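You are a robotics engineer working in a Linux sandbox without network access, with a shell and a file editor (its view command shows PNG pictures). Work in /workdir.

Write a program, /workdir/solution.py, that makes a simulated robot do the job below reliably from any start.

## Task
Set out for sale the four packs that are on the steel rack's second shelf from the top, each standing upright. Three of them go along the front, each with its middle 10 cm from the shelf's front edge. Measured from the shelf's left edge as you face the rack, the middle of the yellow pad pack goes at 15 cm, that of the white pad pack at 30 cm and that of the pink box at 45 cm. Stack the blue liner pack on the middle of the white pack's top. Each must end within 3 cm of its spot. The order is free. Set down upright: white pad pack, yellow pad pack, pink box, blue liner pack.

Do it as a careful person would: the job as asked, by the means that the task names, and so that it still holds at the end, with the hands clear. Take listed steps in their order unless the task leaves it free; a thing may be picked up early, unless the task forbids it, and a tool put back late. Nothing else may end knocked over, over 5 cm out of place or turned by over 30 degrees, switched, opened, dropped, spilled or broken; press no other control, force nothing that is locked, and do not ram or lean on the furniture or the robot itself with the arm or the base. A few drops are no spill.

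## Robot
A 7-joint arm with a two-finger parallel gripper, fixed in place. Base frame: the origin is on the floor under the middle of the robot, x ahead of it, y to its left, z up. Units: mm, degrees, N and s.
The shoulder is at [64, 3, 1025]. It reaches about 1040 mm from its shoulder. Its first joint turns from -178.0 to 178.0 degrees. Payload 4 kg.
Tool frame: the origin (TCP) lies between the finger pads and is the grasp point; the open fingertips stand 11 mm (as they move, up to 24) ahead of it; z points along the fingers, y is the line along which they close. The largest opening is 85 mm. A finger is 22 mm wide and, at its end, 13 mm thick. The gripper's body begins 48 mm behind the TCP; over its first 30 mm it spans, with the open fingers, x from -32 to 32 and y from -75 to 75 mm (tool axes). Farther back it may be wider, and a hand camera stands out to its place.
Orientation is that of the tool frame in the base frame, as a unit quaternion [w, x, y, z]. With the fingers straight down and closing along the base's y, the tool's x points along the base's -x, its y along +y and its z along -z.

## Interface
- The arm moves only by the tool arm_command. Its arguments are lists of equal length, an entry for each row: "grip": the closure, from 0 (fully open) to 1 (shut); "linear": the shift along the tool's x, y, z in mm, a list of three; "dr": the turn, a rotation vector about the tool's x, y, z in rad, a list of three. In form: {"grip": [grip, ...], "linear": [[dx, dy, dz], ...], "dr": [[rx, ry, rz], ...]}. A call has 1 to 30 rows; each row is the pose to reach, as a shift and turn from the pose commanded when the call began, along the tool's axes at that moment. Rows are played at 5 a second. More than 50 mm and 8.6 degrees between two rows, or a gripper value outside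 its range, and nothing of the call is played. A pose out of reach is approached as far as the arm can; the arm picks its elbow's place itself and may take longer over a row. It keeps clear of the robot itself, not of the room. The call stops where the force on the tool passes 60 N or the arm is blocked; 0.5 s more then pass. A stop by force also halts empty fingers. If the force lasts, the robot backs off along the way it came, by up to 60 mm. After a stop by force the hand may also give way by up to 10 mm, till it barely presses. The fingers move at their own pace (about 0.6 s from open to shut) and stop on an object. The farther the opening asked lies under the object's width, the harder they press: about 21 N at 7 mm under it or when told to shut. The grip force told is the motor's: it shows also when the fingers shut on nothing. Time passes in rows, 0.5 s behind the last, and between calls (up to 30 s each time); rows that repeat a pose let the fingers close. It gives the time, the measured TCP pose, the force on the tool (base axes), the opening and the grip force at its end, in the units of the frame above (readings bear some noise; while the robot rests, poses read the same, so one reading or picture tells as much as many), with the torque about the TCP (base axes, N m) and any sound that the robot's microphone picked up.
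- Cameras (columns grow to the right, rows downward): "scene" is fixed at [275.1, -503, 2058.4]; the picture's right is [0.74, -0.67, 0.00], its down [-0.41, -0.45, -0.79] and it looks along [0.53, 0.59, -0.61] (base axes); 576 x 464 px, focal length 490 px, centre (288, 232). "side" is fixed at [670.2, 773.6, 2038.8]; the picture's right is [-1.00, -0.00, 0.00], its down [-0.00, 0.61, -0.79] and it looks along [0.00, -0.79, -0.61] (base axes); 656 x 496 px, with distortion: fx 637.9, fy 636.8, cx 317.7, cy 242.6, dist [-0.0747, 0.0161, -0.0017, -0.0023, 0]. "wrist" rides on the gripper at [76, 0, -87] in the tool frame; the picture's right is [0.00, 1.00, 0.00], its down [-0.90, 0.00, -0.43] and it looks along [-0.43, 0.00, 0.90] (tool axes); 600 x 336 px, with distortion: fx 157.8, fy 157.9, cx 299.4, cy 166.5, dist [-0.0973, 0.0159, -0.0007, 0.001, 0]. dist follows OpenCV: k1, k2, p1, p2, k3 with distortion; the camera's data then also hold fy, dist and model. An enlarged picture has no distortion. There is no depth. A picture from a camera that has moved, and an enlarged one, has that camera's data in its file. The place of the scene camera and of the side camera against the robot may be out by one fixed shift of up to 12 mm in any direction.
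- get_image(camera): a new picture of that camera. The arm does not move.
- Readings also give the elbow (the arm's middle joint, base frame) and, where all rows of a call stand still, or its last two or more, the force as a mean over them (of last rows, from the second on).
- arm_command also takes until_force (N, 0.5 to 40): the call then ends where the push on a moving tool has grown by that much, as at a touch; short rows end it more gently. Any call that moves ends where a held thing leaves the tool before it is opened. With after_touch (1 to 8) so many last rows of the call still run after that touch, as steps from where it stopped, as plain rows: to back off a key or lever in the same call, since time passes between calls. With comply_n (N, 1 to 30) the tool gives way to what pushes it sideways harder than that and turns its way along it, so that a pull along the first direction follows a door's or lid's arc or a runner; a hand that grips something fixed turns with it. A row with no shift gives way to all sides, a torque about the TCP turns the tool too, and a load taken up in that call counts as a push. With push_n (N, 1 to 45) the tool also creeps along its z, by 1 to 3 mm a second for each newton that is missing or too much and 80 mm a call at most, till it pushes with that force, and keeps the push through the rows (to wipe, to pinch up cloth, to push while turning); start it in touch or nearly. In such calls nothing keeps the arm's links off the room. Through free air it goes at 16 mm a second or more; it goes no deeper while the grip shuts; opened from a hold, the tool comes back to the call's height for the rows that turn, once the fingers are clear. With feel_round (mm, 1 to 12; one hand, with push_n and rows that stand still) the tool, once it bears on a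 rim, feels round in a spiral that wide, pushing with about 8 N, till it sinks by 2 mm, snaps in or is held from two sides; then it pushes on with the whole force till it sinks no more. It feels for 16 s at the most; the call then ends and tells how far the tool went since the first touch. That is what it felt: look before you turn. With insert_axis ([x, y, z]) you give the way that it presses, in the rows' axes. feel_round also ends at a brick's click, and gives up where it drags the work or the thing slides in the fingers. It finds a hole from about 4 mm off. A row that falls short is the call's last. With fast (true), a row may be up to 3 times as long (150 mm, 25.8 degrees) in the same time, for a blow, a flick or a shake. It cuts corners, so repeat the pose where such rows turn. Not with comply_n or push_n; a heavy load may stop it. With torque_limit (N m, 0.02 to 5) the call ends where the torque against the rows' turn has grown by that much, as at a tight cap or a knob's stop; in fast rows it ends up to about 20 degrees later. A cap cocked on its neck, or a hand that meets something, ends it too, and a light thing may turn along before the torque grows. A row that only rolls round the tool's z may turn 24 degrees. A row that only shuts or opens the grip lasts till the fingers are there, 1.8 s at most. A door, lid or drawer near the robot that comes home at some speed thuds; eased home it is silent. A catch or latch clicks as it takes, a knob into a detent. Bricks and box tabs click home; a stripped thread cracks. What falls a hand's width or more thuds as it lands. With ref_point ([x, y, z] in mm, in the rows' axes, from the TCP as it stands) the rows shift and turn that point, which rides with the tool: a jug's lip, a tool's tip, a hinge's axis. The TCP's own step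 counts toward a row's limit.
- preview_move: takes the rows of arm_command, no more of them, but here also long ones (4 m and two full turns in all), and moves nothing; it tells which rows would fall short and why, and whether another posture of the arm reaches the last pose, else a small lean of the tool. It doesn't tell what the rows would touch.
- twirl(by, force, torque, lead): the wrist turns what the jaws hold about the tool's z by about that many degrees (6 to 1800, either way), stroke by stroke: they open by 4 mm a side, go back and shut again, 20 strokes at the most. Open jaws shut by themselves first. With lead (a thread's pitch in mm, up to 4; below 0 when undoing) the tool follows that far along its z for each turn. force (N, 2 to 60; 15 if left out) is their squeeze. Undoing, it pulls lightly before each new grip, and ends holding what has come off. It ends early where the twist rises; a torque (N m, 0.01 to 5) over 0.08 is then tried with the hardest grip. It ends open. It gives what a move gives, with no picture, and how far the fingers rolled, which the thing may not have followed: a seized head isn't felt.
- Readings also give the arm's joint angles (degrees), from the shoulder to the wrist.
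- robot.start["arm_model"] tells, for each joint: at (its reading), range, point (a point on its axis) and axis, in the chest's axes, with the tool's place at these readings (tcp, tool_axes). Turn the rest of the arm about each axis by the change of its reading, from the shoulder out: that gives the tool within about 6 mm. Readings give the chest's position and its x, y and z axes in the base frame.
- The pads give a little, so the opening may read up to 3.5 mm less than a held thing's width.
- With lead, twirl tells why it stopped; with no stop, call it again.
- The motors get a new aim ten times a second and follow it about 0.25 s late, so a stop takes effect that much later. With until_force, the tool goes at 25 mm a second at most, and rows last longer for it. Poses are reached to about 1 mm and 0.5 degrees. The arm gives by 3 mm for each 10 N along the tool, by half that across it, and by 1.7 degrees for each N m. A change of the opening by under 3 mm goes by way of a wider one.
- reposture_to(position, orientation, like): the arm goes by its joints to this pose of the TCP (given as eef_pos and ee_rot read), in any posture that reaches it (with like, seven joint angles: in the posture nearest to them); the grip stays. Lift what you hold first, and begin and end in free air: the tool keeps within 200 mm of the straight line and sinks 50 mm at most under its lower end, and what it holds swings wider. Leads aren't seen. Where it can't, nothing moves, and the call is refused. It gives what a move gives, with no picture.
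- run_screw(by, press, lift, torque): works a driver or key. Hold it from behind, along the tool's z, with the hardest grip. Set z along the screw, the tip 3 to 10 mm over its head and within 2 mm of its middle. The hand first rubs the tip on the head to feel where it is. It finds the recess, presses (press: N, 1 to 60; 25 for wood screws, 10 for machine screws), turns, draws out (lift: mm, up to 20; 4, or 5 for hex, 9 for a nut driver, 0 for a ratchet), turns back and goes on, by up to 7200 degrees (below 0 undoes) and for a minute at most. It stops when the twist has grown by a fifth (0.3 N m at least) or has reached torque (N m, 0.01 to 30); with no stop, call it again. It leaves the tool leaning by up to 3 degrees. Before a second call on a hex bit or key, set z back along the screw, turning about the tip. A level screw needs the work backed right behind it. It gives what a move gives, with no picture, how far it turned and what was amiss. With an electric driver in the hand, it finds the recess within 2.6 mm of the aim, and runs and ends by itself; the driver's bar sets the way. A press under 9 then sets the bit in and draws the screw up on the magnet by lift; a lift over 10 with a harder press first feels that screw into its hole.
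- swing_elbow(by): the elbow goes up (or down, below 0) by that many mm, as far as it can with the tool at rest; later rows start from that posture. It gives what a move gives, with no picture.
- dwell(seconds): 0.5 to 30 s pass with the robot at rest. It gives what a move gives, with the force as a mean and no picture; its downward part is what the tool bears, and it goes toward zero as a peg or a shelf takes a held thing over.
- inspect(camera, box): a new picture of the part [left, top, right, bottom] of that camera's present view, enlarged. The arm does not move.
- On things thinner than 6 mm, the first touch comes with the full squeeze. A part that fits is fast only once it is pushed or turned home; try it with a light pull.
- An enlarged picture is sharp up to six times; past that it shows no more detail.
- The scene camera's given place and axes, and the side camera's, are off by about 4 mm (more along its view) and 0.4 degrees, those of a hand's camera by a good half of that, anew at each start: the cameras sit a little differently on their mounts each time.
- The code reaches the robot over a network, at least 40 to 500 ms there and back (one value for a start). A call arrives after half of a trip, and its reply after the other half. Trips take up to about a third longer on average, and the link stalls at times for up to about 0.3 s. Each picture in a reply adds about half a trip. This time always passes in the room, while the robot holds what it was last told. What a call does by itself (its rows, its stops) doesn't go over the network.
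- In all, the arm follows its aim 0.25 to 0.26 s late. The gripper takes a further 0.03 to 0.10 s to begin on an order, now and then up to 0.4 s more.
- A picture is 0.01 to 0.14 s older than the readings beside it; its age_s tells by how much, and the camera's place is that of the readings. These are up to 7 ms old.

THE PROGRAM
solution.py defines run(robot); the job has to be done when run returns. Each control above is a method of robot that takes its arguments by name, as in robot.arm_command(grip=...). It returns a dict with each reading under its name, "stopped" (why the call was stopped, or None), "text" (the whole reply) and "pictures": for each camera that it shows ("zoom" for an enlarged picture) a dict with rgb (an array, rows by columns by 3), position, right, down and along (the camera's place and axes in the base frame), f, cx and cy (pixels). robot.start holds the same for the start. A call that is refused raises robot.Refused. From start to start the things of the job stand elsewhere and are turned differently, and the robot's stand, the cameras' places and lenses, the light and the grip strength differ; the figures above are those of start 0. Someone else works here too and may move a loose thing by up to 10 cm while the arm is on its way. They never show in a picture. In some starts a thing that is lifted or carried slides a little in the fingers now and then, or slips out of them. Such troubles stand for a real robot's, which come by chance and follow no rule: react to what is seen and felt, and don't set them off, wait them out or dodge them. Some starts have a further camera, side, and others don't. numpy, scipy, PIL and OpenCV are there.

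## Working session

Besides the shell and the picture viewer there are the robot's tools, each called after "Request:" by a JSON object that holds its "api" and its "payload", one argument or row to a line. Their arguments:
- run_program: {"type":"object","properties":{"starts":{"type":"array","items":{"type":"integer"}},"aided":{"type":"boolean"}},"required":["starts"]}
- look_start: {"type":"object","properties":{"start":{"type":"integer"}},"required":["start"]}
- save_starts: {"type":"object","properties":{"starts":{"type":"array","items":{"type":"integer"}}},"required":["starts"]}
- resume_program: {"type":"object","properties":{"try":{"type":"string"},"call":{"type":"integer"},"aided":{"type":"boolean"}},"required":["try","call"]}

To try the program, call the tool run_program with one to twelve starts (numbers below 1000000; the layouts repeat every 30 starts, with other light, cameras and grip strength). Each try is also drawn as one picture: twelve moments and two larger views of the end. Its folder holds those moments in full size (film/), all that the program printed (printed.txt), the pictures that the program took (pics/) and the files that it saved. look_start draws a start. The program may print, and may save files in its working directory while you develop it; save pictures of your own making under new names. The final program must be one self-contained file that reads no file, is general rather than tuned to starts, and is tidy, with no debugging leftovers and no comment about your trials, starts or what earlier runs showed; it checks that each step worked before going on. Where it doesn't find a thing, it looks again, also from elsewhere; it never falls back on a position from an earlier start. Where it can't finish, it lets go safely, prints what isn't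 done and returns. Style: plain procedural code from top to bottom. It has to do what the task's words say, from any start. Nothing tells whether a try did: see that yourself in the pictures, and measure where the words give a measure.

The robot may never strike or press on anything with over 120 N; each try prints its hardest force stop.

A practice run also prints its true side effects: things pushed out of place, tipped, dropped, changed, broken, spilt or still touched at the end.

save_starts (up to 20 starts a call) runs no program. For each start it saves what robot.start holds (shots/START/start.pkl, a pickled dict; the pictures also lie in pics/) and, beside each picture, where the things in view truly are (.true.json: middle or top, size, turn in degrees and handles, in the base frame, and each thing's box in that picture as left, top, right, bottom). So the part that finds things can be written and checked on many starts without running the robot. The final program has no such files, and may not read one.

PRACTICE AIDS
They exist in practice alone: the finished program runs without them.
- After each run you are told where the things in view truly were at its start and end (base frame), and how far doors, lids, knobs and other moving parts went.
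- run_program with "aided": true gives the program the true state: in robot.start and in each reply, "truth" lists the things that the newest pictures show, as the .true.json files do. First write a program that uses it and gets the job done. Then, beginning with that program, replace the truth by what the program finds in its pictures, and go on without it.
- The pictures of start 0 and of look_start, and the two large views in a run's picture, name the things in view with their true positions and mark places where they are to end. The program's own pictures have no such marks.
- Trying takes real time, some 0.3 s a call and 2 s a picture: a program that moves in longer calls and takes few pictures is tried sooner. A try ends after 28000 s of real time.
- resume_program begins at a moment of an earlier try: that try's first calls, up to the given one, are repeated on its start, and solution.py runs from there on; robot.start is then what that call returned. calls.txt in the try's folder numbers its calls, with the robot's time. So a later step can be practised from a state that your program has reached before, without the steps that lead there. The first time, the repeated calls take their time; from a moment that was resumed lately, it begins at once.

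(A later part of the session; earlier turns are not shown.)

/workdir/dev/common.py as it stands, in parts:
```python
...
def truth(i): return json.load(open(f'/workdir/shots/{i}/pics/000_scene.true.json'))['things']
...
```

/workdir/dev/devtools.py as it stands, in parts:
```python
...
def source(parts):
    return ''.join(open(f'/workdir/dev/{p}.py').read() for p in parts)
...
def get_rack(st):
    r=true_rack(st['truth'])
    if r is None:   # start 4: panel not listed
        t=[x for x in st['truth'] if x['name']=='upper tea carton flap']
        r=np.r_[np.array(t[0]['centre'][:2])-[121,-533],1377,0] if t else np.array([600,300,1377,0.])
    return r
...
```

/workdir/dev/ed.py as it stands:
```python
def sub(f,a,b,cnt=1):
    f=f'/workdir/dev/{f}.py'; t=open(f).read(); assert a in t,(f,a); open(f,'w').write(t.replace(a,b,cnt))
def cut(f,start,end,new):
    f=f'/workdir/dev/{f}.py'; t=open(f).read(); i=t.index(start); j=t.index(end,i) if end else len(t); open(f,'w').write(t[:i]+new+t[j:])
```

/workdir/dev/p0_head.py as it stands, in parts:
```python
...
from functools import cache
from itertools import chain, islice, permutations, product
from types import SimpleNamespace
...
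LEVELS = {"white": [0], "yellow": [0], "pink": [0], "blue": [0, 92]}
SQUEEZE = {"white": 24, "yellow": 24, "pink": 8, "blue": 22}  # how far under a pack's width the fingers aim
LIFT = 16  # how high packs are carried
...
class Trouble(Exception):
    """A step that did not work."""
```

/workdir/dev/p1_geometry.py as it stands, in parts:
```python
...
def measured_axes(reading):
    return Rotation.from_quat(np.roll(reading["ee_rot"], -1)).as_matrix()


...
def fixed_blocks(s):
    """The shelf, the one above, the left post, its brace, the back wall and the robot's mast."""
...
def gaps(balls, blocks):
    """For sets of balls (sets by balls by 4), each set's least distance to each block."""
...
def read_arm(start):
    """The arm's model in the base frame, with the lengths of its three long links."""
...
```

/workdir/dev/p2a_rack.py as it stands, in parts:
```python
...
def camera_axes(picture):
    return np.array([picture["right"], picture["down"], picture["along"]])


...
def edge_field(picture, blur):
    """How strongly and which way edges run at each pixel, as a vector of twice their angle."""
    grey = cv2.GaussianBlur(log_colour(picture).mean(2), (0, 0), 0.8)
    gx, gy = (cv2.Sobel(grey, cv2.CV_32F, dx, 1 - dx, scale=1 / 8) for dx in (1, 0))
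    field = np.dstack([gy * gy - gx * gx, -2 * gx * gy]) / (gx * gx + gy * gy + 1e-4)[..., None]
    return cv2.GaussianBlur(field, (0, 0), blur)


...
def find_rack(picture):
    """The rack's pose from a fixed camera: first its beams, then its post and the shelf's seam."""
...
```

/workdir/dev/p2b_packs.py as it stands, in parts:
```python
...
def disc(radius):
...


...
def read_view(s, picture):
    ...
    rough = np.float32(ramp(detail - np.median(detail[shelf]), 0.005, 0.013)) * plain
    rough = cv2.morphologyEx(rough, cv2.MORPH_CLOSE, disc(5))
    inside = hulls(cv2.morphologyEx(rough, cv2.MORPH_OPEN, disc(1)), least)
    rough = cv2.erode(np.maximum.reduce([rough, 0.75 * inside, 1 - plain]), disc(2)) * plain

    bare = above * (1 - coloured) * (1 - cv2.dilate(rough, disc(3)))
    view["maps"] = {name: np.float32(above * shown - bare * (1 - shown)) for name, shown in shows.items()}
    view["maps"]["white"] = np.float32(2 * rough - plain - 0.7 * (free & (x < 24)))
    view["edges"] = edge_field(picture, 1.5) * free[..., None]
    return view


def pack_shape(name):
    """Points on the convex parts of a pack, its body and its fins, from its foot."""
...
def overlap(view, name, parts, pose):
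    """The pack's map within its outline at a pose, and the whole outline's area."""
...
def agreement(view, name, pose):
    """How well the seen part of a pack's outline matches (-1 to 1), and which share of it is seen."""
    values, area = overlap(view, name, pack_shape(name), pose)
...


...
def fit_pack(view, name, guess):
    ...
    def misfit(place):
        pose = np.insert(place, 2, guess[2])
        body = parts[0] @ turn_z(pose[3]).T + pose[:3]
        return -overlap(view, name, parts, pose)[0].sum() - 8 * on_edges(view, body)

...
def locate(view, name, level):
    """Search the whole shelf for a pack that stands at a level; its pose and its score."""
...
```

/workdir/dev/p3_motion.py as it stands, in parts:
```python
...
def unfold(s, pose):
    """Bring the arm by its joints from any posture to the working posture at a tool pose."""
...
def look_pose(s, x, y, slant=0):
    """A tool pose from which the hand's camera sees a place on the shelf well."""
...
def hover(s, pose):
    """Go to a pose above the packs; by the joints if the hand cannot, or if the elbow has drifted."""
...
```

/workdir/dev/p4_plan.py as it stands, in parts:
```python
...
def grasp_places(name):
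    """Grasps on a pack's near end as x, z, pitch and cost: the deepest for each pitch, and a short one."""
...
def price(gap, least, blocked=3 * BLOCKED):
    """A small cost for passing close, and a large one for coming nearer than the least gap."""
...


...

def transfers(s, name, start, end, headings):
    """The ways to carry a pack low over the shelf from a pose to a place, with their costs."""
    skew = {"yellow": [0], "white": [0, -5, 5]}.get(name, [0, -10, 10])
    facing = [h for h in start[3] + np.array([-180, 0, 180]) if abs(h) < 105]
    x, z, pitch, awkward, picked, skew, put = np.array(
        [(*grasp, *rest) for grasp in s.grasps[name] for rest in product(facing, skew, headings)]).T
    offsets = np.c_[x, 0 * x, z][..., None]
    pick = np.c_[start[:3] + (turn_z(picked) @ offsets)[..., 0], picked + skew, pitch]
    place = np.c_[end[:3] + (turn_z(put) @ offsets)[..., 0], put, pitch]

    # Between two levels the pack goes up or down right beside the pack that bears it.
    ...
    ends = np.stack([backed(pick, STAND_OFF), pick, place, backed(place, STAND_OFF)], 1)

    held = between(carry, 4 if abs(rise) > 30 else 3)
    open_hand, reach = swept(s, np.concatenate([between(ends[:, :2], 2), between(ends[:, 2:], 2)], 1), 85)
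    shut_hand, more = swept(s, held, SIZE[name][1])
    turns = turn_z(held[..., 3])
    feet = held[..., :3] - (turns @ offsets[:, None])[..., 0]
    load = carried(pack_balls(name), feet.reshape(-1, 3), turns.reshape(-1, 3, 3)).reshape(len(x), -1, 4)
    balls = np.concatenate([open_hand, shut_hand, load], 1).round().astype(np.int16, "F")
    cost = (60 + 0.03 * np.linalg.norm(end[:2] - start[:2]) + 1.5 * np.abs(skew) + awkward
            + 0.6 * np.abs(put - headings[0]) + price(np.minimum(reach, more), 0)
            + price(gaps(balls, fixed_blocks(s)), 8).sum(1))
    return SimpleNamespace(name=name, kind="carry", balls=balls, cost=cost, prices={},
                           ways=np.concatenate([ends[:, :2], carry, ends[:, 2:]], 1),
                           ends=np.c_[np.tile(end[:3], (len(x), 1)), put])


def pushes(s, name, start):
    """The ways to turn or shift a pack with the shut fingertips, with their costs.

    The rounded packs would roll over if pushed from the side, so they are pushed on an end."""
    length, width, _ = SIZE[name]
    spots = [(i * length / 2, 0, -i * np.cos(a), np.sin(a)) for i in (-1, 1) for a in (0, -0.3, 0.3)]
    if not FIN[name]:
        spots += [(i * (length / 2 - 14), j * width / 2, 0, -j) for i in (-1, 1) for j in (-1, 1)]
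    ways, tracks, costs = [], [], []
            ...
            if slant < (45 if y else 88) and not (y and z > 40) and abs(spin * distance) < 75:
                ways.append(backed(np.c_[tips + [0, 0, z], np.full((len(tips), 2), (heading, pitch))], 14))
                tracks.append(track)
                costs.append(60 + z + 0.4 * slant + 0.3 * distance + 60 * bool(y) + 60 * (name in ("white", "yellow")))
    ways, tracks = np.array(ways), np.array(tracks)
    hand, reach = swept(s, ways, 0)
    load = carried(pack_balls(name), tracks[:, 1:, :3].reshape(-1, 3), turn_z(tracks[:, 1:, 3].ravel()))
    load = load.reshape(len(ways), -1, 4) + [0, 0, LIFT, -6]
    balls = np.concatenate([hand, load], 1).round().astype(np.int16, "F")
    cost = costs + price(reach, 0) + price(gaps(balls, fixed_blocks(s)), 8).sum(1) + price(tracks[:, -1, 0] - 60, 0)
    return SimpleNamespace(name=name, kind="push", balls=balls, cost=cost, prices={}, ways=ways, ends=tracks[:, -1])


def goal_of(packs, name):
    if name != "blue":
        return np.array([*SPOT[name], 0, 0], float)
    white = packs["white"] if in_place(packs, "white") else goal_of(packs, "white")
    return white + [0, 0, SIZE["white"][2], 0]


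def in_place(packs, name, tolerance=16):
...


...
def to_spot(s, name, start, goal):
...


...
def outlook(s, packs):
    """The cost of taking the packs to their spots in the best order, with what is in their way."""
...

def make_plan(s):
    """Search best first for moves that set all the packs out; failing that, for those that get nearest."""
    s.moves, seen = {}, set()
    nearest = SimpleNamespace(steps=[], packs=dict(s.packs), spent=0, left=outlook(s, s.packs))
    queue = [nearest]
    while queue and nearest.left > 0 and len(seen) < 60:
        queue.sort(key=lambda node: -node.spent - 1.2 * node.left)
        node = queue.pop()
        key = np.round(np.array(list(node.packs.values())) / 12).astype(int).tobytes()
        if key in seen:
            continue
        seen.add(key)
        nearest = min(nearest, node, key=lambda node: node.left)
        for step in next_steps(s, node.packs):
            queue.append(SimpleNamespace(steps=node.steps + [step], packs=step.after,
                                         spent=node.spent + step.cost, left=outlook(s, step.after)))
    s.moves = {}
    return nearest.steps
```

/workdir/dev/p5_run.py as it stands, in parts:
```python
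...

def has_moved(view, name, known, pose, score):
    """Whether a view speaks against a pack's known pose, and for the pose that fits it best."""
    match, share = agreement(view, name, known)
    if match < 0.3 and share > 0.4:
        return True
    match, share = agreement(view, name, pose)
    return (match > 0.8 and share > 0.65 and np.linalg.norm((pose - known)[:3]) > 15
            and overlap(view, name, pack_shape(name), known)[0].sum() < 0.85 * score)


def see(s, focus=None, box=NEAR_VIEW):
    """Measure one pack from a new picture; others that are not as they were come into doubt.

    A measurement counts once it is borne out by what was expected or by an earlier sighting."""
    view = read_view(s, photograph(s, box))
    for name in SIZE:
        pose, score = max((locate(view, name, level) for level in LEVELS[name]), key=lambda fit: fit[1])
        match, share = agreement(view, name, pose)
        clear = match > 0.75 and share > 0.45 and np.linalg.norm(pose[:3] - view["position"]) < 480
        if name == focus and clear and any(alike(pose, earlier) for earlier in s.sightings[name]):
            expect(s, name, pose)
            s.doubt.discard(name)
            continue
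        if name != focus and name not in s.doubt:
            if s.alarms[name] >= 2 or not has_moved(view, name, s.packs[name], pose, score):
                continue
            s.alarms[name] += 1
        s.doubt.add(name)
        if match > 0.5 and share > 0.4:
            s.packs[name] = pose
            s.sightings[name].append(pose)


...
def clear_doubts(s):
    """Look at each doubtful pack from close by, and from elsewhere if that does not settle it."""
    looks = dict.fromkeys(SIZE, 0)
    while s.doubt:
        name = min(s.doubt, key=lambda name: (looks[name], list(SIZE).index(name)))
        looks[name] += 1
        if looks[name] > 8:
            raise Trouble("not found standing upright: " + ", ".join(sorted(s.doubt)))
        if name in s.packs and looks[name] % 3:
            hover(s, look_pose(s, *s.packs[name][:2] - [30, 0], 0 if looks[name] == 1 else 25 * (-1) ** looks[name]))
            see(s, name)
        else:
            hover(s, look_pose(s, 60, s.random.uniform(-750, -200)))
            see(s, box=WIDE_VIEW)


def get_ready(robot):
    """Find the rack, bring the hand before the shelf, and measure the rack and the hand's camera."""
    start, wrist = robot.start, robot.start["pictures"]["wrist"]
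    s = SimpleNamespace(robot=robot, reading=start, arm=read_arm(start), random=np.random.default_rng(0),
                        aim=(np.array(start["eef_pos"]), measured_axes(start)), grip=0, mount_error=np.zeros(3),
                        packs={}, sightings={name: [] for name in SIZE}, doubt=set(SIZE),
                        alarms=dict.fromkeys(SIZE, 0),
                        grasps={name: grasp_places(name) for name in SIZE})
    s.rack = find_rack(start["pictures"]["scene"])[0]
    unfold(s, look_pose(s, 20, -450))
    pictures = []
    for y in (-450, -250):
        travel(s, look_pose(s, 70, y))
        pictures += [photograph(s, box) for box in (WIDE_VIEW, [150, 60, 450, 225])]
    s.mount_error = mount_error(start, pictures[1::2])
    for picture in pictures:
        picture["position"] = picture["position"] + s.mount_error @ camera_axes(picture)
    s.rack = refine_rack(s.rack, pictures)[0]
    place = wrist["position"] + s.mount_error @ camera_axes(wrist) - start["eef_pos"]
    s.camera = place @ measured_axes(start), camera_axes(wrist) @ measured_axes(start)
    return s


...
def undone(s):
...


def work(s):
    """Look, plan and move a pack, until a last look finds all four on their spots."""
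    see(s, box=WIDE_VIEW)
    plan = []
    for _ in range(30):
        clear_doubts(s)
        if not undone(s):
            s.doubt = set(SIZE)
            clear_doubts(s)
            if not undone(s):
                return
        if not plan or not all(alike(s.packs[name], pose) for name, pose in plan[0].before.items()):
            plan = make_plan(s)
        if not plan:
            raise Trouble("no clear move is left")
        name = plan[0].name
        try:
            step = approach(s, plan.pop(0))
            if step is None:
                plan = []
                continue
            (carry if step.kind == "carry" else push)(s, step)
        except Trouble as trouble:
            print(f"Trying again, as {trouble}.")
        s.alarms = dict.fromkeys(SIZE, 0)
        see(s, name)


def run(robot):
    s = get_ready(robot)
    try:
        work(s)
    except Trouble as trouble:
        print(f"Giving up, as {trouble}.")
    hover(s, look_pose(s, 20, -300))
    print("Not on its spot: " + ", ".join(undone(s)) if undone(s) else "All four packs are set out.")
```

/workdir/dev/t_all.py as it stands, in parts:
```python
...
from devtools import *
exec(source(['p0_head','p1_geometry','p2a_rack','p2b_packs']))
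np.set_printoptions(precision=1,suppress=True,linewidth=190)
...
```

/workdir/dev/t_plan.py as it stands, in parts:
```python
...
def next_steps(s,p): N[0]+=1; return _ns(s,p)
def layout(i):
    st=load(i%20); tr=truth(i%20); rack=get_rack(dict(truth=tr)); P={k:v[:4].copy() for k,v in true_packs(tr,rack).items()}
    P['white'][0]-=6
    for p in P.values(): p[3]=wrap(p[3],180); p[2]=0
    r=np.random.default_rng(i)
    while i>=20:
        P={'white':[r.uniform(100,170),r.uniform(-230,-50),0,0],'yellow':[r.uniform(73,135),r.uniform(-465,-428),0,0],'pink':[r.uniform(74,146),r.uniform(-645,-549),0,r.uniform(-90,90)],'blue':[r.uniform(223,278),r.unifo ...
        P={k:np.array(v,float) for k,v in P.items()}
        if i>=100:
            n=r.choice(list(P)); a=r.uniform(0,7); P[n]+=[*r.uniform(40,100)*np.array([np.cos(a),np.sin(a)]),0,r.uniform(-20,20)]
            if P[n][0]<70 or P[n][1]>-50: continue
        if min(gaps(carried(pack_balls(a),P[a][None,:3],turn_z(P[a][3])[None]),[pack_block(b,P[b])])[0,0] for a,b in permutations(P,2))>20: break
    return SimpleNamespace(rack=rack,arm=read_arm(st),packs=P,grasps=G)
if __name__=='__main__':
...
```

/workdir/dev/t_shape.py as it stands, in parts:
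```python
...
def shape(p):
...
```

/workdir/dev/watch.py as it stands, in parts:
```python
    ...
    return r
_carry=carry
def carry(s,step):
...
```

View /workdir/pics/mont.png

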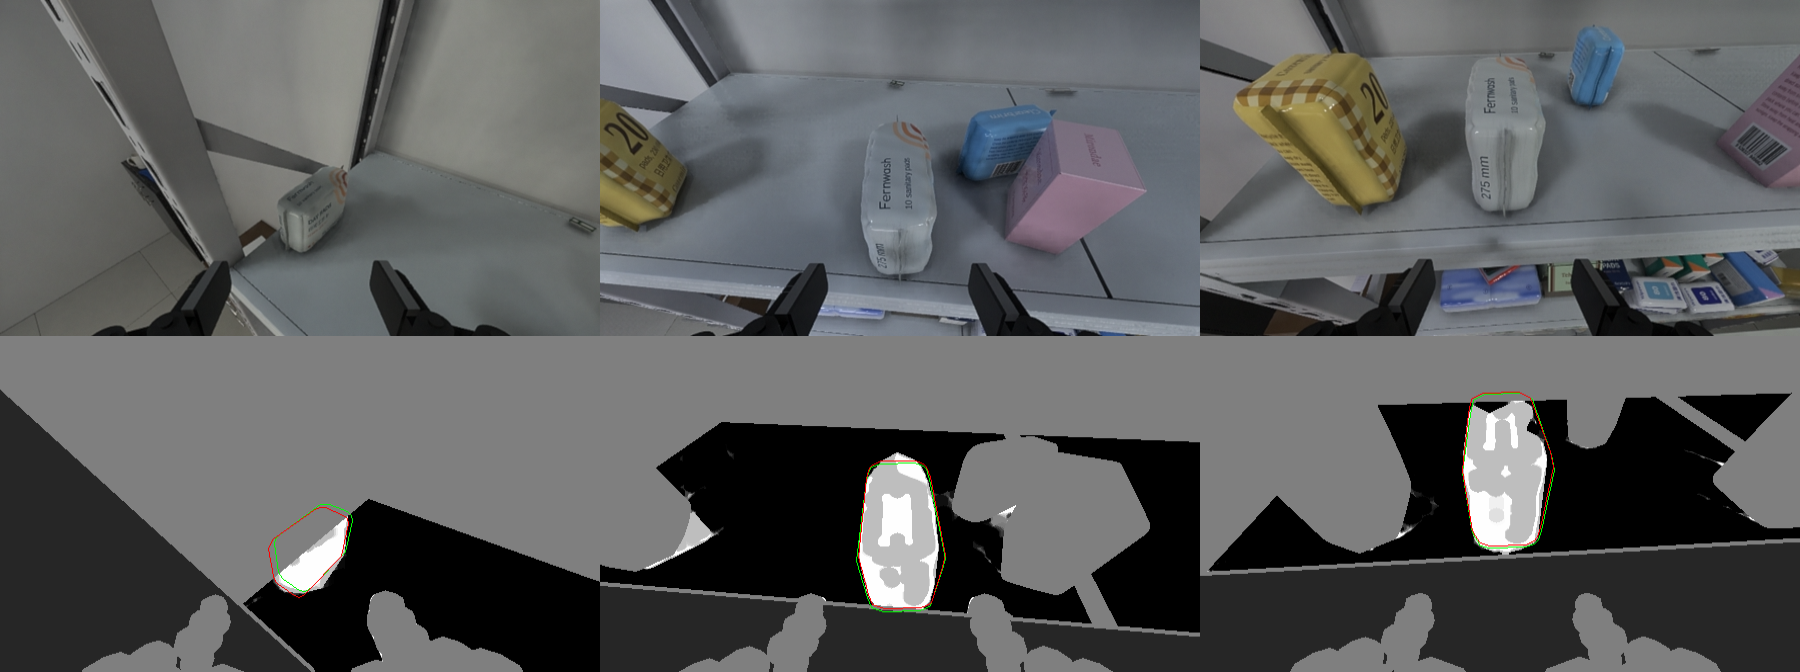

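```bash
cd /workdir; cat > /tmp/e.py <<'E'
import sys; sys.path.insert(0,'/workdir/dev')
from ed import *
sub('p2b_packs','edge_field(picture, 1.5) * free[..., None]','edge_field(picture, 1.5) * cv2.erode(np.float32(free & (x > 24)), disc(4))[..., None]')
E
python /tmp/e.py; (python dev/t_all.py white '01[012]*'  > /tmp/o1 & python dev/t_all.py pink,yellow,blue '010*' '012*' '011_start1*' >/tmp/o2; wait); cat /tmp/o1 /tmp/o2
```

```text
010_start3:031:white [1.3 4.  2.  8.5] 1.0 0.58
011_start12:028:white [-9.5  0.1  1.   1.8] 0.94 0.92
012_start13:027:white [-14.2   0.6   1.    4.2] 0.89 0.94
012_start14:016:white [-8.  -0.5  0.   4.7] 0.95 0.55
012_start14:020:white [-12.8  -0.6   0.    0.5] 0.94 0.53
012_start6:016:white [-8.2 -1.   0.   1.4] 0.91 1.04
012_start6:025:white [-8.9 -1.6  1.   2.1] 0.93 0.95
012_start6:038:white [-8.4 -0.3  3.   2. ] 0.92 0.58
('white', 'high') 65 mean [-0.6  0.3  2.4 95.7 85.6] sd [ 3.9  1.5  2.3  3.4 20.8] max [14.2  4.   8.5] min [81.5 49.8]
('white', 'low') 40 mean [ 2.  -0.2  1.  86.3 94. ] sd [1.5 1.5 1.4 5.5 8.4] max [4.6 2.8 4.2] min [73.7 80.4]
010_start3:032:blue [-7.2  1.2  3.   3.4] 0.94 1.0
010_start3:047:blue [-9.4 -0.3  0.   5.2] 0.92 0.98
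012_start6:037:blue [-7.2  1.   3.  -0.7] 0.87 1.01
('yellow', 'high') 28 mean [ -1.2   0.9  -0.6  96.4 102.9] sd [0.9 1.4 1.2 0.9 0.6] max [2.4 3.3 3.5] min [ 94.5 101.7]
('pink', 'high') 43 mean [ -1.7   0.1  -0.2  98.8 101.8] sd [1.  1.4 0.5 1.6 3.4] max [4.4 3.5 1.3] min [91.4 88.8]
('blue', 'high') 33 mean [ -2.7   0.5   0.6  94.3 101.6] sd [1.8 1.7 1.6 3.4 4.8] max [9.4 3.3 5.2] min [85.4 83.3]
('yellow', 'low') 20 mean [ -1.2   0.6  -0.9  97.3 100.8] sd [0.8 1.5 0.6 0.8 0.5] max [2.6 3.  2.4] min [95.3 99.9]
('blue', 'low') 27 mean [ -2.2   0.8   0.4  89.9 101.4] sd [1.6 1.6 1.3 5.4 0.8] max [7.2 4.  3.7] min [80.6 99.5]
('pink', 'low') 33 mean [ -1.4   0.5  -0.3  99.5 101.9] sd [0.8 1.7 0.3 0.7 0.3] max [3.5 3.2 1. ] min [ 95.7 101.1]
```

```bash
cd /workdir; python dev/t_see.py 011_start12:28:white 012_start13:27:white 012_start6:16:white
```

```text
011_start12:28:white [ 277.5 -300.     0.     2. ] [ 287.  -300.    -1.     0.2   -1. ] [0.9 0.9] [1.  0.9]
012_start13:27:white [ 277.8 -305.2    0.     3.6] [ 292.  -306.    -1.    -0.6   -1. ] [0.9 0.9] [1.  0.9]
012_start6:16:white [ 175.8 -225.     0.     1.4] [ 184. -224.    0.    0.    0.] [0.9 1. ] [0.9 1. ]
```

View /workdir/pics/mont.png

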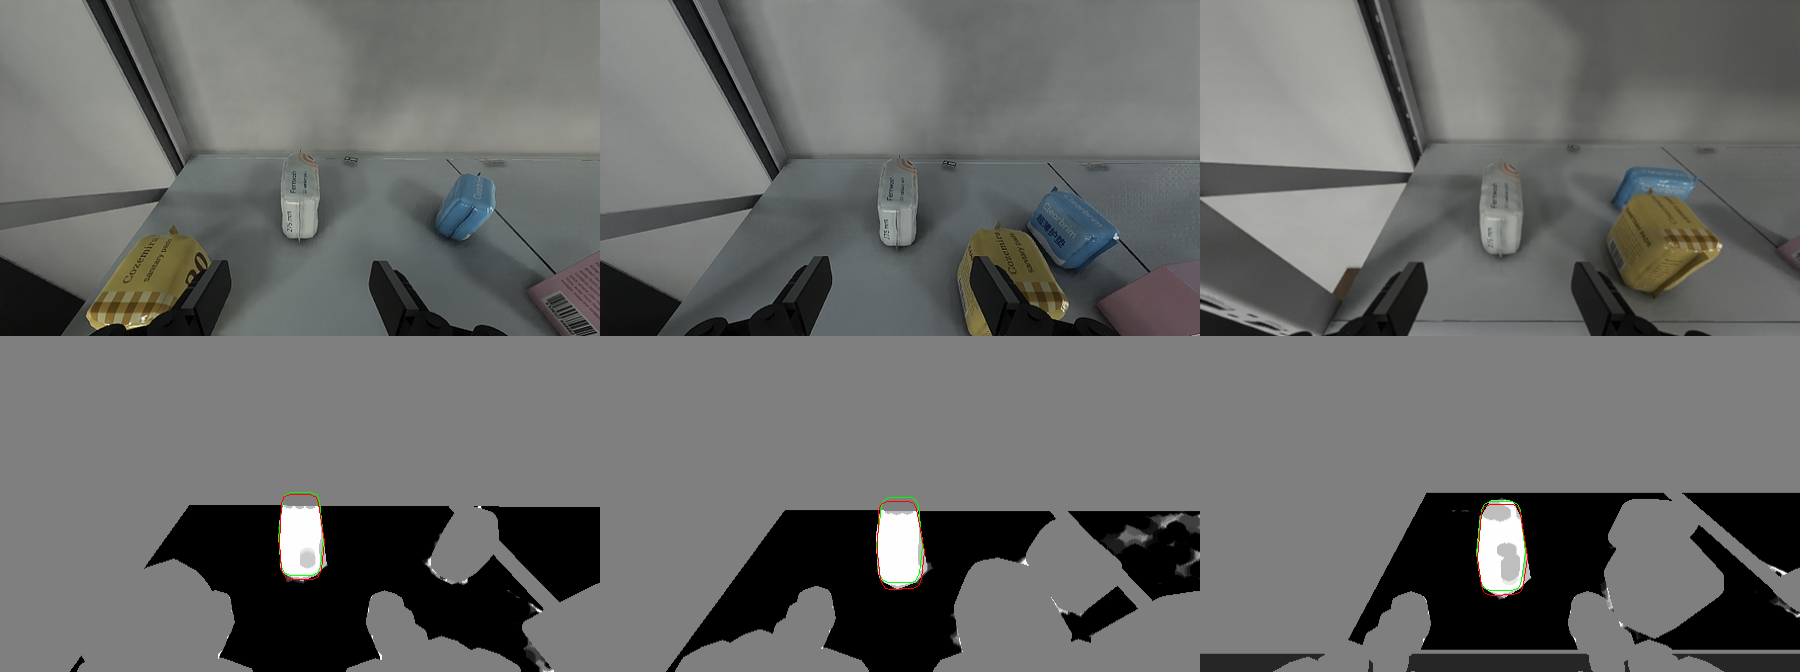

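```bash
cd /workdir; sed -i 's/- 8 \* on_edges/- 16 * on_edges/' dev/p2b_packs.py; (python dev/t_all.py white '01[012]*'  > /tmp/o1 & python dev/t_all.py pink,yellow,blue '010*' '012*' '011_start1*' >/tmp/o2; wait); cat /tmp/o1 /tmp/o2
```

```text
010_start3:031:white [ 1.4  4.6  2.  10.1] 1.0 0.57
011_start12:028:white [-14.1  -0.3   1.    2.3] 0.87 0.93
012_start13:027:white [-14.7   0.1   1.    4.2] 0.88 0.94
012_start13:044:white [-18.5  26.    3.   47.4] 0.59 0.69
012_start14:022:white [-7.4  0.7  1.   4.4] 0.87 0.65
012_start14:023:white [-7.7  1.1  1.   3.9] 0.9 0.65
012_start5:022:white [ 7.6  0.8  1.  -2.1] 0.95 1.04
012_start6:016:white [-9.9 -0.9  0.   1.5] 0.89 1.04
012_start6:025:white [-11.   -1.5   1.    2.9] 0.91 0.95
012_start6:038:white [-9.3 -0.4  3.   2.8] 0.91 0.57
012_start7:010:white [ 2.5 -0.3  0.   7.3] 0.99 0.98
('white', 'high') 65 mean [ 0.4  0.9  3.4 94.8 85.5] sd [ 4.9  3.5  6.   6.1 20.9] max [18.5 26.  47.4] min [59.4 49.5]
('white', 'low') 40 mean [ 2.4 -0.4  1.5 84.8 93.9] sd [0.9 1.6 1.5 6.4 8.5] max [4.  3.1 4.4] min [70.  78.6]
010_start3:032:blue [-7.5  0.9  3.   3.3] 0.94 1.0
010_start3:044:blue [-8.1  3.2  0.  -0.2] 0.83 1.01
010_start3:047:blue [-10.8  -0.6   0.    5.5] 0.91 0.98
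012_start6:030:blue [-10.    1.4   3.   -1.8] 0.79 0.97
012_start6:037:blue [-10.7   1.4   3.   -1. ] 0.85 1.0
011_start19:009:blue [-7.5 -3.2  0.   2.9] 0.96 1.05
('yellow', 'high') 28 mean [ -1.1   0.9  -0.4  96.1 102.9] sd [1.1 1.5 1.2 0.9 0.6] max [2.4 3.4 3.4] min [ 93.8 101.7]
('pink', 'high') 43 mean [ -1.3   0.2  -0.3  98.7 101.8] sd [1.  1.3 0.5 1.7 3.4] max [4.3 3.7 1.7] min [91.3 89. ]
('blue', 'high') 33 mean [ -2.7   0.6   0.5  93.7 101.6] sd [2.4 1.7 1.6 3.5 4.8] max [10.8  3.2  5.5] min [82.8 83.6]
('yellow', 'low') 20 mean [ -1.3   0.6  -0.7  97.1 100.8] sd [0.9 1.5 0.5 0.8 0.5] max [2.9 2.9 2. ] min [95.4 99.9]
('blue', 'low') 27 mean [ -2.3   0.8   0.3  89.7 101.2] sd [2.7 1.6 1.4 5.5 1.1] max [10.7  4.1  4. ] min [79.1 97.1]
('pink', 'low') 33 mean [ -1.1   0.5  -0.3  99.4 101.9] sd [0.7 1.7 0.4 0.7 0.3] max [3.5 3.3 1.1] min [ 95.8 101.2]
```

```bash
cd /workdir; sed -i 's/- 16 \* on_edges/- 6 * on_edges/' dev/p2b_packs.py; cat > /tmp/e.py <<'E'
import sys; sys.path.insert(0,'/workdir/dev')
from ed import *
sub('p4_plan','''def transfers(s''','''def assess(s, name, kind, hand, load, cost, **details):
    """A set of moves with what the rack adds to their costs. A pack may graze it, the hand may not."""
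    hand, load = (balls - [0, 0, 0, s.slack] for balls in (hand, load))
    grazing = (8 - gaps(load, fixed_blocks(s))).clip(0).sum(1)
    cost = cost + price(gaps(hand, fixed_blocks(s)), 8).sum(1) + 7 * grazing + price(20 - grazing, 0)
    balls = np.concatenate([hand, load], 1).round().astype(np.int16, "F")
    return SimpleNamespace(name=name, kind=kind, balls=balls, cost=cost, prices={}, **details)


def transfers(s''')
cut('p4_plan','    balls = np.concatenate([open_hand, shut_hand, load]','def pushes','''    cost = (60 + 0.03 * np.linalg.norm(end[:2] - start[:2]) + skew ** 2 * (0.5 if name == "white" else 0.15)
            + awkward + 0.6 * np.abs(put - headings[0]) + price(np.minimum(reach, more), 0))
    return assess(s, name, "carry", np.concatenate([open_hand, shut_hand], 1), load, cost,
                  ways=np.concatenate([ends[:, :2], carry, ends[:, 2:]], 1),
                  ends=np.c_[np.tile(end[:3], (len(x), 1)), put])


''')
sub('p4_plan','"white": [0, -5, 5]}','"white": [0, -5, 5, 10]}')
cut('p4_plan','    balls = np.concatenate([hand, load], 1).round().astype(np.int16, "F")\n    cost = costs','def goal_of','''    cost = costs + price(reach, 0) + price(tracks[:, -1, 0] - 60, 0)
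    return assess(s, name, "push", hand, load, cost, ways=ways, ends=tracks[:, -1])


''')
sub('t_plan','packs=P,grasps=G)','packs=P,grasps=G,slack=0)')
E
python /tmp/e.py; cat > /tmp/a.py <<'E'
import sys; sys.path.insert(0,'/workdir/dev')
from t_plan import *
s=layout(14); s.moves={}
for w in ([169,-50,0,0],[160,-51,0,3],[179,-52,0,14],[182,-53,0,11],[100,-50,0,0],[130,-55,0,0],[150,-45,0,0],[200,-50,0,0]):
  s.packs['white']=np.array(w,float); print(w)
  t=to_spot(s,'white',s.packs['white'],goal_of(s.packs,'white')); j=t.cost.argmin(); print('  direct',round(t.cost[j]),t.ways[j,1])
  mv=pushes(s,'white',s.packs['white']); out=[]
  for end in np.unique(mv.ends,axis=0):
    m=np.all(mv.ends==end,1); k=np.flatnonzero(m)[mv.cost[m].argmin()]
    t=to_spot(s,'white',end,goal_of(s.packs,'white')); j=t.cost.argmin()
    out.append((mv.cost[k]+t.cost[j],f"   {end} {mv.cost[k]:.0f} {mv.ways[k,1]} | {t.cost[j]:.0f} {t.ways[j,1]}"))
  for c,o in sorted(out)[:3]: print(o)
E
python /tmp/a.py
```

```text
[169, -50, 0, 0]
  direct 1429 [131. -50.  57.   5.  22.]
   [197. -55.   0.  15.] 176 [ 76. -56.  40.  30.  30.] | 85 [160. -65.  57.  15.  22.]
   [211. -54.   0.  23.] 200 [ 76. -56.  40.  30.  30.] | 94 [176. -69.  57.  18.  22.]
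   [184. -53.   0.   8.] 172 [ 76. -56.  40.  30.  30.] | 216 [146. -59.  57.  18.  30.]
[160, -51, 0, 3]
  direct 1410 [122. -53.  57.   8.  22.]
   [188. -54.   0.  18.] 174 [ 68. -61.  40.  30.  30.] | 91 [152. -66.  57.  13.  22.]
   [202. -53.   0.  26.] 225 [ 68. -61.  40.  30.  30.] | 120 [168. -70.  57.  21.  30.]
   [175. -54.   0.  11.] 170 [ 68. -61.  40.  30.  30.] | 230 [137. -61.  57.  21.  30.]
[179, -52, 0, 14]
  direct 166 [142. -61.  57.  19.  30.]
   [194. -52.   0.  22.] 192 [ 88. -76.  40.  20.  30.] | 105 [159. -66.  57.  17.  30.]
   [194. -48.   0.  14.] 162 [ 88. -76.  40.  20.  30.] | 194 [157. -58.  57.  19.  30.]
   [206. -45.   0.  14.] 189 [ 88. -76.  40.  20.  30.] | 220 [169. -54.  57.  19.  22.]
[182, -53, 0, 11]
  direct 210 [135. -62.  61.  16.   8.]
   [197. -54.   0.  19.] 163 [ 90. -73.  40.  20.  30.] | 89 [161. -66.  57.  14.  22.]
   [197. -50.   0.  11.] 163 [ 90. -73.  40.  20.  30.] | 163 [159. -57.  57.  16.  22.]
   [210. -52.   0.  26.] 220 [ 90. -73.  40.  20.  30.] | 128 [176. -69.  57.  21.  22.]
[100, -50, 0, 0]
  direct 1456 [ 62. -50.  57.   5.  30.]
   [142. -54.   0.  23.] 203 [  9. -58.  40.  40.  30.] | 143 [107. -69.  57.  23.  30.]
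   [128. -55.   0.  15.] 179 [  9. -58.  40.  40.  30.] | 228 [ 81. -67.  61.  20.   8.]
   [157. -51.   0.  32.] 283 [  9. -58.  40.  40.  30.] | 172 [125. -71.  57.  27.  30.]
[130, -55, 0, 0]
  direct 1415 [ 92. -55.  57.   5.  22.]
   [158. -60.   0.  15.] 175 [ 37. -59.  40.  20.  30.] | 78 [121. -70.  57.  15.  30.]
   [172. -59.   0.  23.] 179 [ 37. -59.  40.  20.  30.] | 83 [137. -74.  57.  18.  30.]
   [187. -56.   0.  32.] 240 [ 37. -59.  40.  20.  30.] | 133 [155. -76.  57.  27.  30.]
[150, -45, 0, 0]
  direct 1482 [112. -45.  57.   0.  22.]
   [192. -49.   0.  23.] 237 [ 58. -51.  40.  30.  30.] | 131 [157. -64.  57.  18.  30.]
   [178. -50.   0.  15.] 178 [ 58. -51.  40.  30.  30.] | 195 [141. -60.  57.  20.  30.]
   [207. -46.   0.  32.] 319 [ 58. -51.  40.  30.  30.] | 211 [175. -66.  57.  27.  30.]
[200, -50, 0, 0]
  direct 1416 [162. -50.  57.   5.  22.]
   [228. -55.   0.  15.] 176 [108. -56.  40.  30.  30.] | 86 [191. -65.  57.  15.  22.]
   [242. -54.   0.  23.] 200 [108. -56.  40.  30.  30.] | 97 [207. -69.  57.  18.  22.]
   [215. -53.   0.   8.] 172 [108. -56.  40.  30.  30.] | 125 [177. -59.  57.  13.  22.]
```

```bash
cd /workdir; cat > /tmp/a.py <<'E'
import sys; sys.path.insert(0,'/workdir/dev')
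from devtools import *
from common import load,truth
exec(source(['p0_head','p1_geometry','p2a_rack']))
np.set_printoptions(precision=0,suppress=True,linewidth=190)
def undist(p):
    if p.get('dist') is None: return p
    K=np.array([[p['f'],0,p['cx']],[0,p.get('fy',p['f']),p['cy']],[0,0,1]]); N=K.copy(); N[1,1]=p['f']
    return dict(p,rgb=cv2.undistort(p['rgb'],K,np.array(p['dist']),None,N))
for i in map(int,sys.argv[1:]):
    st=load(i); r=get_rack(dict(truth=truth(i))); out=[]
    for c in ('scene','side'):
        if c in st['pictures']:
            p=st['pictures'][c]; f,sc=find_rack(undist(p)); out.append(f"{c} {p['rgb'].shape[:2]} f={p['f']:.0f} dist={p.get('dist') is not None} err={f-r} sc={sc:.0f}")
    print(i,' | '.join(out),flush=True)
E
(python /tmp/a.py 0 1 2 3 4 5 6 7 8 9 >/tmp/o1 & python /tmp/a.py 10 11 12 13 14 15 16 17 18 19 > /tmp/o2; wait); cat /tmp/o1 /tmp/o2
```

```text
0 scene (464, 576) f=490 dist=False err=[-3. 10.  0.  0.] sc=240 | side (496, 656) f=638 dist=True err=[   6. -391.    0.  -17.] sc=104
1 scene (464, 576) f=580 dist=False err=[-2. -2.  0. -0.] sc=205
2 scene (464, 576) f=453 dist=False err=[-10.  -8.   0.  -0.] sc=224
3 scene (464, 576) f=637 dist=False err=[-4.  1.  0. -0.] sc=192 | side (496, 656) f=638 dist=True err=[ -57. -594.    0.  -12.] sc=136
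4 scene (464, 576) f=613 dist=False err=[-6. -8.  0.  0.] sc=282 | side (496, 656) f=638 dist=True err=[ 1. -4.  0.  0.] sc=209
5 scene (464, 576) f=637 dist=False err=[-4.  0.  0. -0.] sc=255 | side (496, 656) f=638 dist=True err=[ -73. -431.    0.  -19.] sc=126
6 scene (464, 576) f=489 dist=False err=[10. -3.  0. -0.] sc=268 | side (496, 656) f=638 dist=True err=[-501. -678.    0.  -24.] sc=123
7 scene (464, 576) f=637 dist=False err=[-10. -16.   0.   0.] sc=229 | side (496, 656) f=502 dist=True err=[  1. -12.   0.   0.] sc=210
8 scene (464, 576) f=637 dist=False err=[6. 5. 0. 0.] sc=252 | side (496, 656) f=638 dist=True err=[0. 5. 0. 0.] sc=211
9 scene (464, 576) f=637 dist=False err=[-8. -3.  0.  0.] sc=226 | side (496, 656) f=638 dist=True err=[-473. -430.    0.  -10.] sc=134
10 scene (464, 576) f=464 dist=False err=[ 4.  3.  0. -0.] sc=195
11 scene (464, 576) f=637 dist=False err=[-6.  5.  0.  0.] sc=189 | side (496, 656) f=638 dist=True err=[-246. -322.    0.  -44.] sc=126
12 scene (464, 576) f=628 dist=False err=[ 0. -2.  0.  0.] sc=164 | side (496, 656) f=638 dist=True err=[  2. -11.   0.  -0.] sc=211
13 scene (464, 576) f=468 dist=False err=[-4.  9.  0. -0.] sc=242 | side (496, 656) f=623 dist=True err=[-7.  2.  0.  0.] sc=211
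14 scene (464, 576) f=569 dist=False err=[-5.  2.  0.  1.] sc=164
15 scene (464, 576) f=466 dist=False err=[ 4. -8.  0.  0.] sc=255 | side (496, 656) f=558 dist=True err=[ 10. -19.   0.   0.] sc=186
16 scene (464, 576) f=484 dist=False err=[ -4. -12.   0.   0.] sc=230 | side (496, 656) f=638 dist=True err=[ -3. -12.   0.  -0.] sc=290
17 scene (464, 576) f=452 dist=False err=[ -4. -12.   0.  -0.] sc=244 | side (496, 656) f=636 dist=True err=[ -67. -508.    0.  -17.] sc=134
18 scene (464, 576) f=470 dist=False err=[-12.  16.   0.   1.] sc=270 | side (496, 656) f=638 dist=True err=[ -98. -376.    0.  -24.] sc=126
19 scene (464, 576) f=590 dist=False err=[-3. -3.  0.  1.] sc=193 | side (496, 656) f=615 dist=True err=[ -9. -14.   0.  -0.] sc=229
```

```bash
cd /workdir; cat > /tmp/e.py <<'E'
import sys; sys.path.insert(0,'/workdir/dev')
from ed import *
cut('p4_plan','def make_plan',None,'''def missing(packs):
    return [name for name in SIZE if not in_place(packs, name)]


def search(s):
    """Search best first for moves that set the packs out, or as many of them as can be."""
    s.moves, seen = {}, set()
    best = SimpleNamespace(steps=[], packs=dict(s.packs), spent=0, left=0)
    queue = [best]
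    while queue and missing(best.packs) and len(seen) < 50:
        queue.sort(key=lambda node: -node.spent - 1.2 * node.left)
        node = queue.pop()
        key = np.round(np.array(list(node.packs.values())) / 12).astype(int).tobytes()
        if key in seen:
            continue
        seen.add(key)
        best = min(best, node, key=lambda node: (len(missing(node.packs)), node.spent))
        for step in next_steps(s, node.packs):
            queue.append(SimpleNamespace(steps=node.steps + [step], packs=step.after,
                                         spent=node.spent + step.cost, left=outlook(s, step.after)))
    s.moves = {}
    return best


def make_plan(s):
    """The steps to take, with less room to spare where the usual margins leave no way."""
    for s.slack in (0, 3, 6):
        plan = search(s)
        if not missing(plan.packs):
            break
    s.slack += 2  # a step stays good when a closer look finds its pack a little aside
    return plan.steps
''')
cut('p5_run','def has_moved','def see','''def has_moved(view, name, known, pose):
    """Whether a view speaks against a pack's known pose, and for the pose that fits it best."""
    match, share = agreement(view, name, known)
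    if match < 0.3 and share > 0.4:
        return True
    match, share = agreement(view, name, pose)
    old, new = (overlap(view, name, pack_shape(name), place)[0].sum() for place in (known, pose))
    return match > 0.8 and share > 0.65 and np.linalg.norm((pose - known)[:3]) > 15 and old < 0.85 * new


''')
sub('p5_run','''        pose, score = max((locate(view, name, level) for level in LEVELS[name]), key=lambda fit: fit[1])''','''        pose = max((locate(view, name, level) for level in LEVELS[name]), key=lambda fit: fit[1])[0]''')
sub('p5_run','has_moved(view, name, s.packs[name], pose, score)','has_moved(view, name, s.packs[name], pose)')
sub('p5_run','clear = match > 0.75 and share','clear = match > GOOD_MATCH[name] and share')
sub('p0_head','SQUEEZE =','GOOD_MATCH = {"white": 0.65, "yellow": 0.8, "pink": 0.7, "blue": 0.75}\nSQUEEZE =')
sub('p0_head','import chain, islice','import chain, cycle, islice')
sub('p5_run','''    looks = dict.fromkeys(SIZE, 0)
''','''    looks, places = dict.fromkeys(SIZE, 0), cycle((-130, -650, -400))
''')
sub('p5_run','s.random.uniform(-750, -200)','next(places)')
cut('p5_run','def get_ready','    pictures = []','''def look_for_rack(robot):
    """The rack's pose from the scene camera, or from the side camera if that one is surer."""
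    found = []
    for camera in [camera for camera in ("scene", "side") if camera in robot.start["pictures"]] * 2:
        height, width = robot.start["pictures"][camera]["rgb"].shape[:2]
        found.append(find_rack(robot.inspect(camera=camera, box=[0, 0, width, height])["pictures"]["zoom"]))
        rack, score = max(found, key=lambda pair: pair[1])
        if score > 160:
            break
    if score < 140:
        raise Trouble("the rack was not found")
    return rack


def get_ready(s):
    """Bring the hand before the shelf, and measure the rack and the hand's camera from there."""
    start, wrist = s.robot.start, s.robot.start["pictures"]["wrist"]
    s.rack = look_for_rack(s.robot)
    unfold(s, look_pose(s, 20, -450))
''')
sub('p5_run','''camera_axes(wrist) @ measured_axes(start)
    return s
''','''camera_axes(wrist) @ measured_axes(start)
''')
sub('p5_run','s.doubt = set(SIZE)\n','s.doubt = set(SIZE) - {"white"}  # half hidden now, it is only watched for a change\n')
cut('p5_run','def run(robot)',None,'''def run(robot):
    start = robot.start
    s = SimpleNamespace(robot=robot, reading=start, arm=read_arm(start), random=np.random.default_rng(0),
                        aim=(np.array(start["eef_pos"]), measured_axes(start)), grip=0, mount_error=np.zeros(3),
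                        packs={}, sightings={name: [] for name in SIZE}, doubt=set(SIZE),
                        alarms=dict.fromkeys(SIZE, 0), grasps={name: grasp_places(name) for name in SIZE})
    try:
        get_ready(s)
        try:
            work(s)
        finally:
            hover(s, look_pose(s, 20, -300))
    except (Trouble, robot.Refused) as trouble:
        print(f"Stopping, as {trouble}.")
    print("Not on its spot: " + ", ".join(undone(s)) if undone(s) else "All four packs are set out.")
''')
sub('watch','_carry=carry','''_fr=find_rack
def find_rack(p):
    r=_fr(p); ev('rack',p['rgb'].shape,r[0],round(r[1])); return r
_rr=refine_rack
def refine_rack(rack,p):
    r=_rr(rack,p); ev('refined',r[0],round(r[1]),'err',r[0]-W.rack if W.rack is not None else ''); return r
_carry=carry''')
E
python /tmp/e.py; cd dev; (python t_plan.py 0 1 2 3 4 5 6 7 8 9 20 21 22 23 24 25 26 27 28 29 100 101 102 103 104 >/tmp/o1 & python t_plan.py 10 11 12 13 14 15 16 17 18 19 30 31 32 33 34 35 36 37 38 39 105 106 107 108 109 > /tmp/o2; wait); cat /tmp/o1 /tmp/o2
```

```text
Still running in the background as job /tmp/bash_jobs.1000/26c81076d96b (pid 4337).
```

```bash
cat /tmp/bash_jobs.1000/26c81076d96b/std*; cat /workdir/solution.py
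```

```text
0 11s n=7 276MB  w:c[290,-300,0](72) p:c[90,-600,0](89) y(70) w(71) b(81) p(65)
1 19s n=8 315MB  p:c[90,-660,0](63) w:p[171,-80,15](168) w:c[290,-300,0](73) y(69) w(71) b(79) p(67)
2 27s n=8 315MB  w:c[290,-300,0](66) p:p[128,-612,-20](149) y(71) b:c[90,-480,0](83) w(66) b(76) p(77)
3 13s n=7 315MB  w:c[290,-300,0](71) p:c[90,-600,0](64) y(69) w(70) b(82) p(65)
4 13s n=7 315MB  w:c[290,-300,0](73) p:c[90,-660,0](77) y(69) w(70) b(85) p(70)
5 28s n=8 371MB  y:c[290,-300,25](88) b:p[212,-588,104](153) w:c[90,-480,0](76) y(80) w(67) b(101) p(66)
6 28s n=8 372MB  p:c[90,-720,0](73) w:c[290,-300,0](72) y(69) b:p[265,-440,26](159) w(71) b(86) p(69)
7 20s n=7 372MB  w:c[290,-300,0](79) y(75) p:c[90,-720,0](79) w(66) b(72) p(69)
8 13s n=7 372MB  w:c[290,-300,0](74) p:c[90,-840,0](67) y(69) w(66) b(84) p(72)
9 12s n=7 372MB  w:c[290,-300,0](68) y(69) p:c[90,-660,0](64) w(66) b(71) p(67)
20 11s n=6 372MB  w:c[290,-300,0](72) y(69) w(71) b(82) p(85)
21 25s n=9 372MB  y:c[290,-240,0](79) p:c[90,-660,0](93) w:c[90,-360,0](68) b:p[278,-577,-26](148) y(81) w(62) b(84) p(67)
22 27s n=12 372MB  w:c[290,-240,25](84) y(82) p:c[90,-300,0](74) b:p[221,-620,128](171) p:c[290,-420,0](77) w(70) b(99) p(83)
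23 20s n=9 372MB  y:c[290,-300,0](76) p:c[90,-720,-25](82) b:p[304,-491,3](146) w:c[90,-480,0](70) y(75) w(66) b(103) p(69)
24 34s n=10 372MB  y:c[290,-300,0](75) p:p[100,-662,125](150) p:c[90,-720,-25](80) w:c[90,-420,0](69) b:p[248,-483,28](167) y(81) w(64) b(152) p(69)
25 20s n=7 372MB  w:c[290,-300,0](71) p:p[78,-612,100](138) y(80) w(68) b(73) p(83)
26 22s n=9 372MB  y:c[290,-360,0](75) p:c[90,-660,0](67) b:p[253,-569,-29](126) w:c[90,-540,0](71) y(77) w(68) b(83) p(67)
27 37s n=9 390MB  w:c[290,-240,25](81) y(75) p:c[90,-660,0](89) b:p[227,-608,120](131) w(67) b(74) p(67)
28 41s n=10 417MB  y:c[290,-240,0](71) p:p[64,-685,125](150) w:p[174,-74,8](166) w:c[90,-360,0](78) b:p[313,-492,11](141) y(74) w(62) b(74) p(68)
29 13s n=6 417MB  w:c[290,-300,0](68) y(70) w(66) b(72) p(66)
100 194s n=150 502MB FAIL [-540. -400. -352.]{'w': ([ 142., -134.,    0.,    0.]), 'y': ([ 135., -446.,    0.,    0.]), 'p': ([ 130., -598.,    0.,   90.]), 'b': ([ 362., -566.,    0.,  -24.])} w:c[290,-300,0](70) y(70) p:p[128,-639,121](127) w(69) p(71)
101 36s n=10 502MB  y:c[290,-300,25](104) p:p[80,-628,124](150) b:p[260,-610,-39](136) w:c[90,-480,25](98) w:c[190,-480,0](70) y(88) w(67) b(95) p(66)
102 33s n=40 502MB  w:c[290,-300,0](67) y(72) p(94) p:c[90,-240,25](97) b:p[368,-532,-17](150) p:c[90,-540,-25](97) b:c[290,-420,0](147) w(66) b(90) p(66)
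103 8s n=6 502MB  w:c[290,-300,0](69) y(69) w(70) b(85) p(67)
104 15s n=9 502MB  y:c[290,-240,0](84) p:c[90,-660,0](69) b:p[263,-592,-26](148) w:c[90,-360,0](100) y(81) w(62) b(86) p(70)
10 10s n=6 285MB  w:c[290,-300,0](69) y(69) w(66) b(81) p(66)
11 13s n=7 285MB  w:c[290,-300,0](96) y(70) p:c[90,-660,0](63) w(71) b(80) p(67)
12 41s n=9 398MB  y:c[290,-360,0](76) p:p[123,-636,-31](137) b:p[267,-585,-39](134) w:c[90,-480,0](68) y(83) w(66) b(105) p(66)
13 18s n=7 398MB  w:c[290,-300,0](70) p:p[127,-702,-80](146) y(69) w(66) b(107) p(102)
14 23s n=7 398MB  w:p[197,-55,15](176) w:c[290,-300,0](81) y(72) w(68) b(80) p(84)
15 11s n=6 398MB  w:c[290,-300,0](65) y(73) w(68) b(73) p(65)
16 20s n=7 398MB  w:c[290,-300,0](67) p:p[196,-613,-11](136) y(69) w(66) b(71) p(69)
17 11s n=6 398MB  w:c[290,-300,0](71) y(70) w(71) b(101) p(68)
18 25s n=8 398MB  y:c[290,-300,-25](87) b:p[248,-588,126](156) w:c[90,-420,0](69) y(68) w(64) b(85) p(76)
19 15s n=7 398MB  w:p[137,-75,15](167) w:c[290,-300,0](75) y(70) w(71) b(76) p(65)
30 26s n=9 398MB  p:c[90,-780,-25](90) y:c[290,-240,0](70) w:c[90,-360,0](69) b:p[301,-473,16](155) y(68) w(62) b(79) p(73)
31 29s n=9 398MB  y:c[290,-180,0](90) p:c[90,-780,0](68) w:p[169,-57,15](174) b:p[284,-513,9](152) w(88) y(91) b(82) p(73)
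32 11s n=7 398MB  w:c[290,-300,0](74) p:c[90,-660,0](63) y(69) w(71) b(102) p(67)
33 12s n=7 398MB  w:c[290,-300,0](68) p:c[90,-720,0](67) y(70) w(66) b(72) p(69)
34 41s n=9 429MB  y:c[290,-180,0](82) p:c[90,-660,0](95) w:p[128,-78,15](176) b:p[276,-609,136](145) w(70) y(83) b(74) p(67)
35 31s n=8 429MB  y:c[290,-240,25](84) b:p[263,-587,126](153) w:c[90,-420,0](70) y(76) w(65) b(88) p(66)
36 14s n=8 429MB  w:c[290,-300,0](67) y:c[90,-120,0](71) b:c[90,-420,0](95) w(67) b(71) p(68) y(62)
37 34s n=9 429MB  y:c[290,-240,0](78) p:p[98,-658,130](134) b:p[239,-600,-41](136) w:c[90,-420,0](70) y(75) w(64) b(143) p(70)
38 25s n=8 429MB  w:c[290,-300,0](66) p:p[168,-644,108](179) p:p[180,-684,140](140) y(69) w(66) b(72) p(68)
39 13s n=7 429MB  w:c[290,-300,0](72) y(70) p:c[90,-720,0](78) w(71) b(96) p(69)
105 36s n=8 429MB  y:c[290,-180,0](73) w:p[172,-56,15](175) p:p[87,-680,113](129) w(91) y(82) b(71) p(68)
106 171s n=150 443MB FAIL [-540. -400. -352.]{'w': ([ 169., -223.,    0.,    0.]), 'y': ([  81., -448.,    0.,    0.]), 'p': ([ 143., -632.,    0.,  -31.]), 'b': ([ 321., -504.,    0.,  -94.])} w:c[290,-300,0](68) y(70) w(69) p(66)
107 27s n=8 443MB  w:c[290,-300,0](79) p:c[90,-780,0](68) b:p[311,-515,17](135) y(73) w(66) b(72) p(73)
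108 31s n=8 443MB  w:c[290,-300,0](67) y(69) p:c[190,-720,0](72) b:p[211,-480,39](128) w(66) b(73) p(69)
109 11s n=7 443MB  w:c[290,-300,0](79) p:c[190,-720,0](69) y(70) w(66) b(110) p(73)
import sys; sys.path.insert(0,'/workdir/dev')
from devtools import source
exec(source(['p0_head','p1_geometry','p2a_rack','p2b_packs','p3_motion','p4_plan','p5_run','watch']))
```

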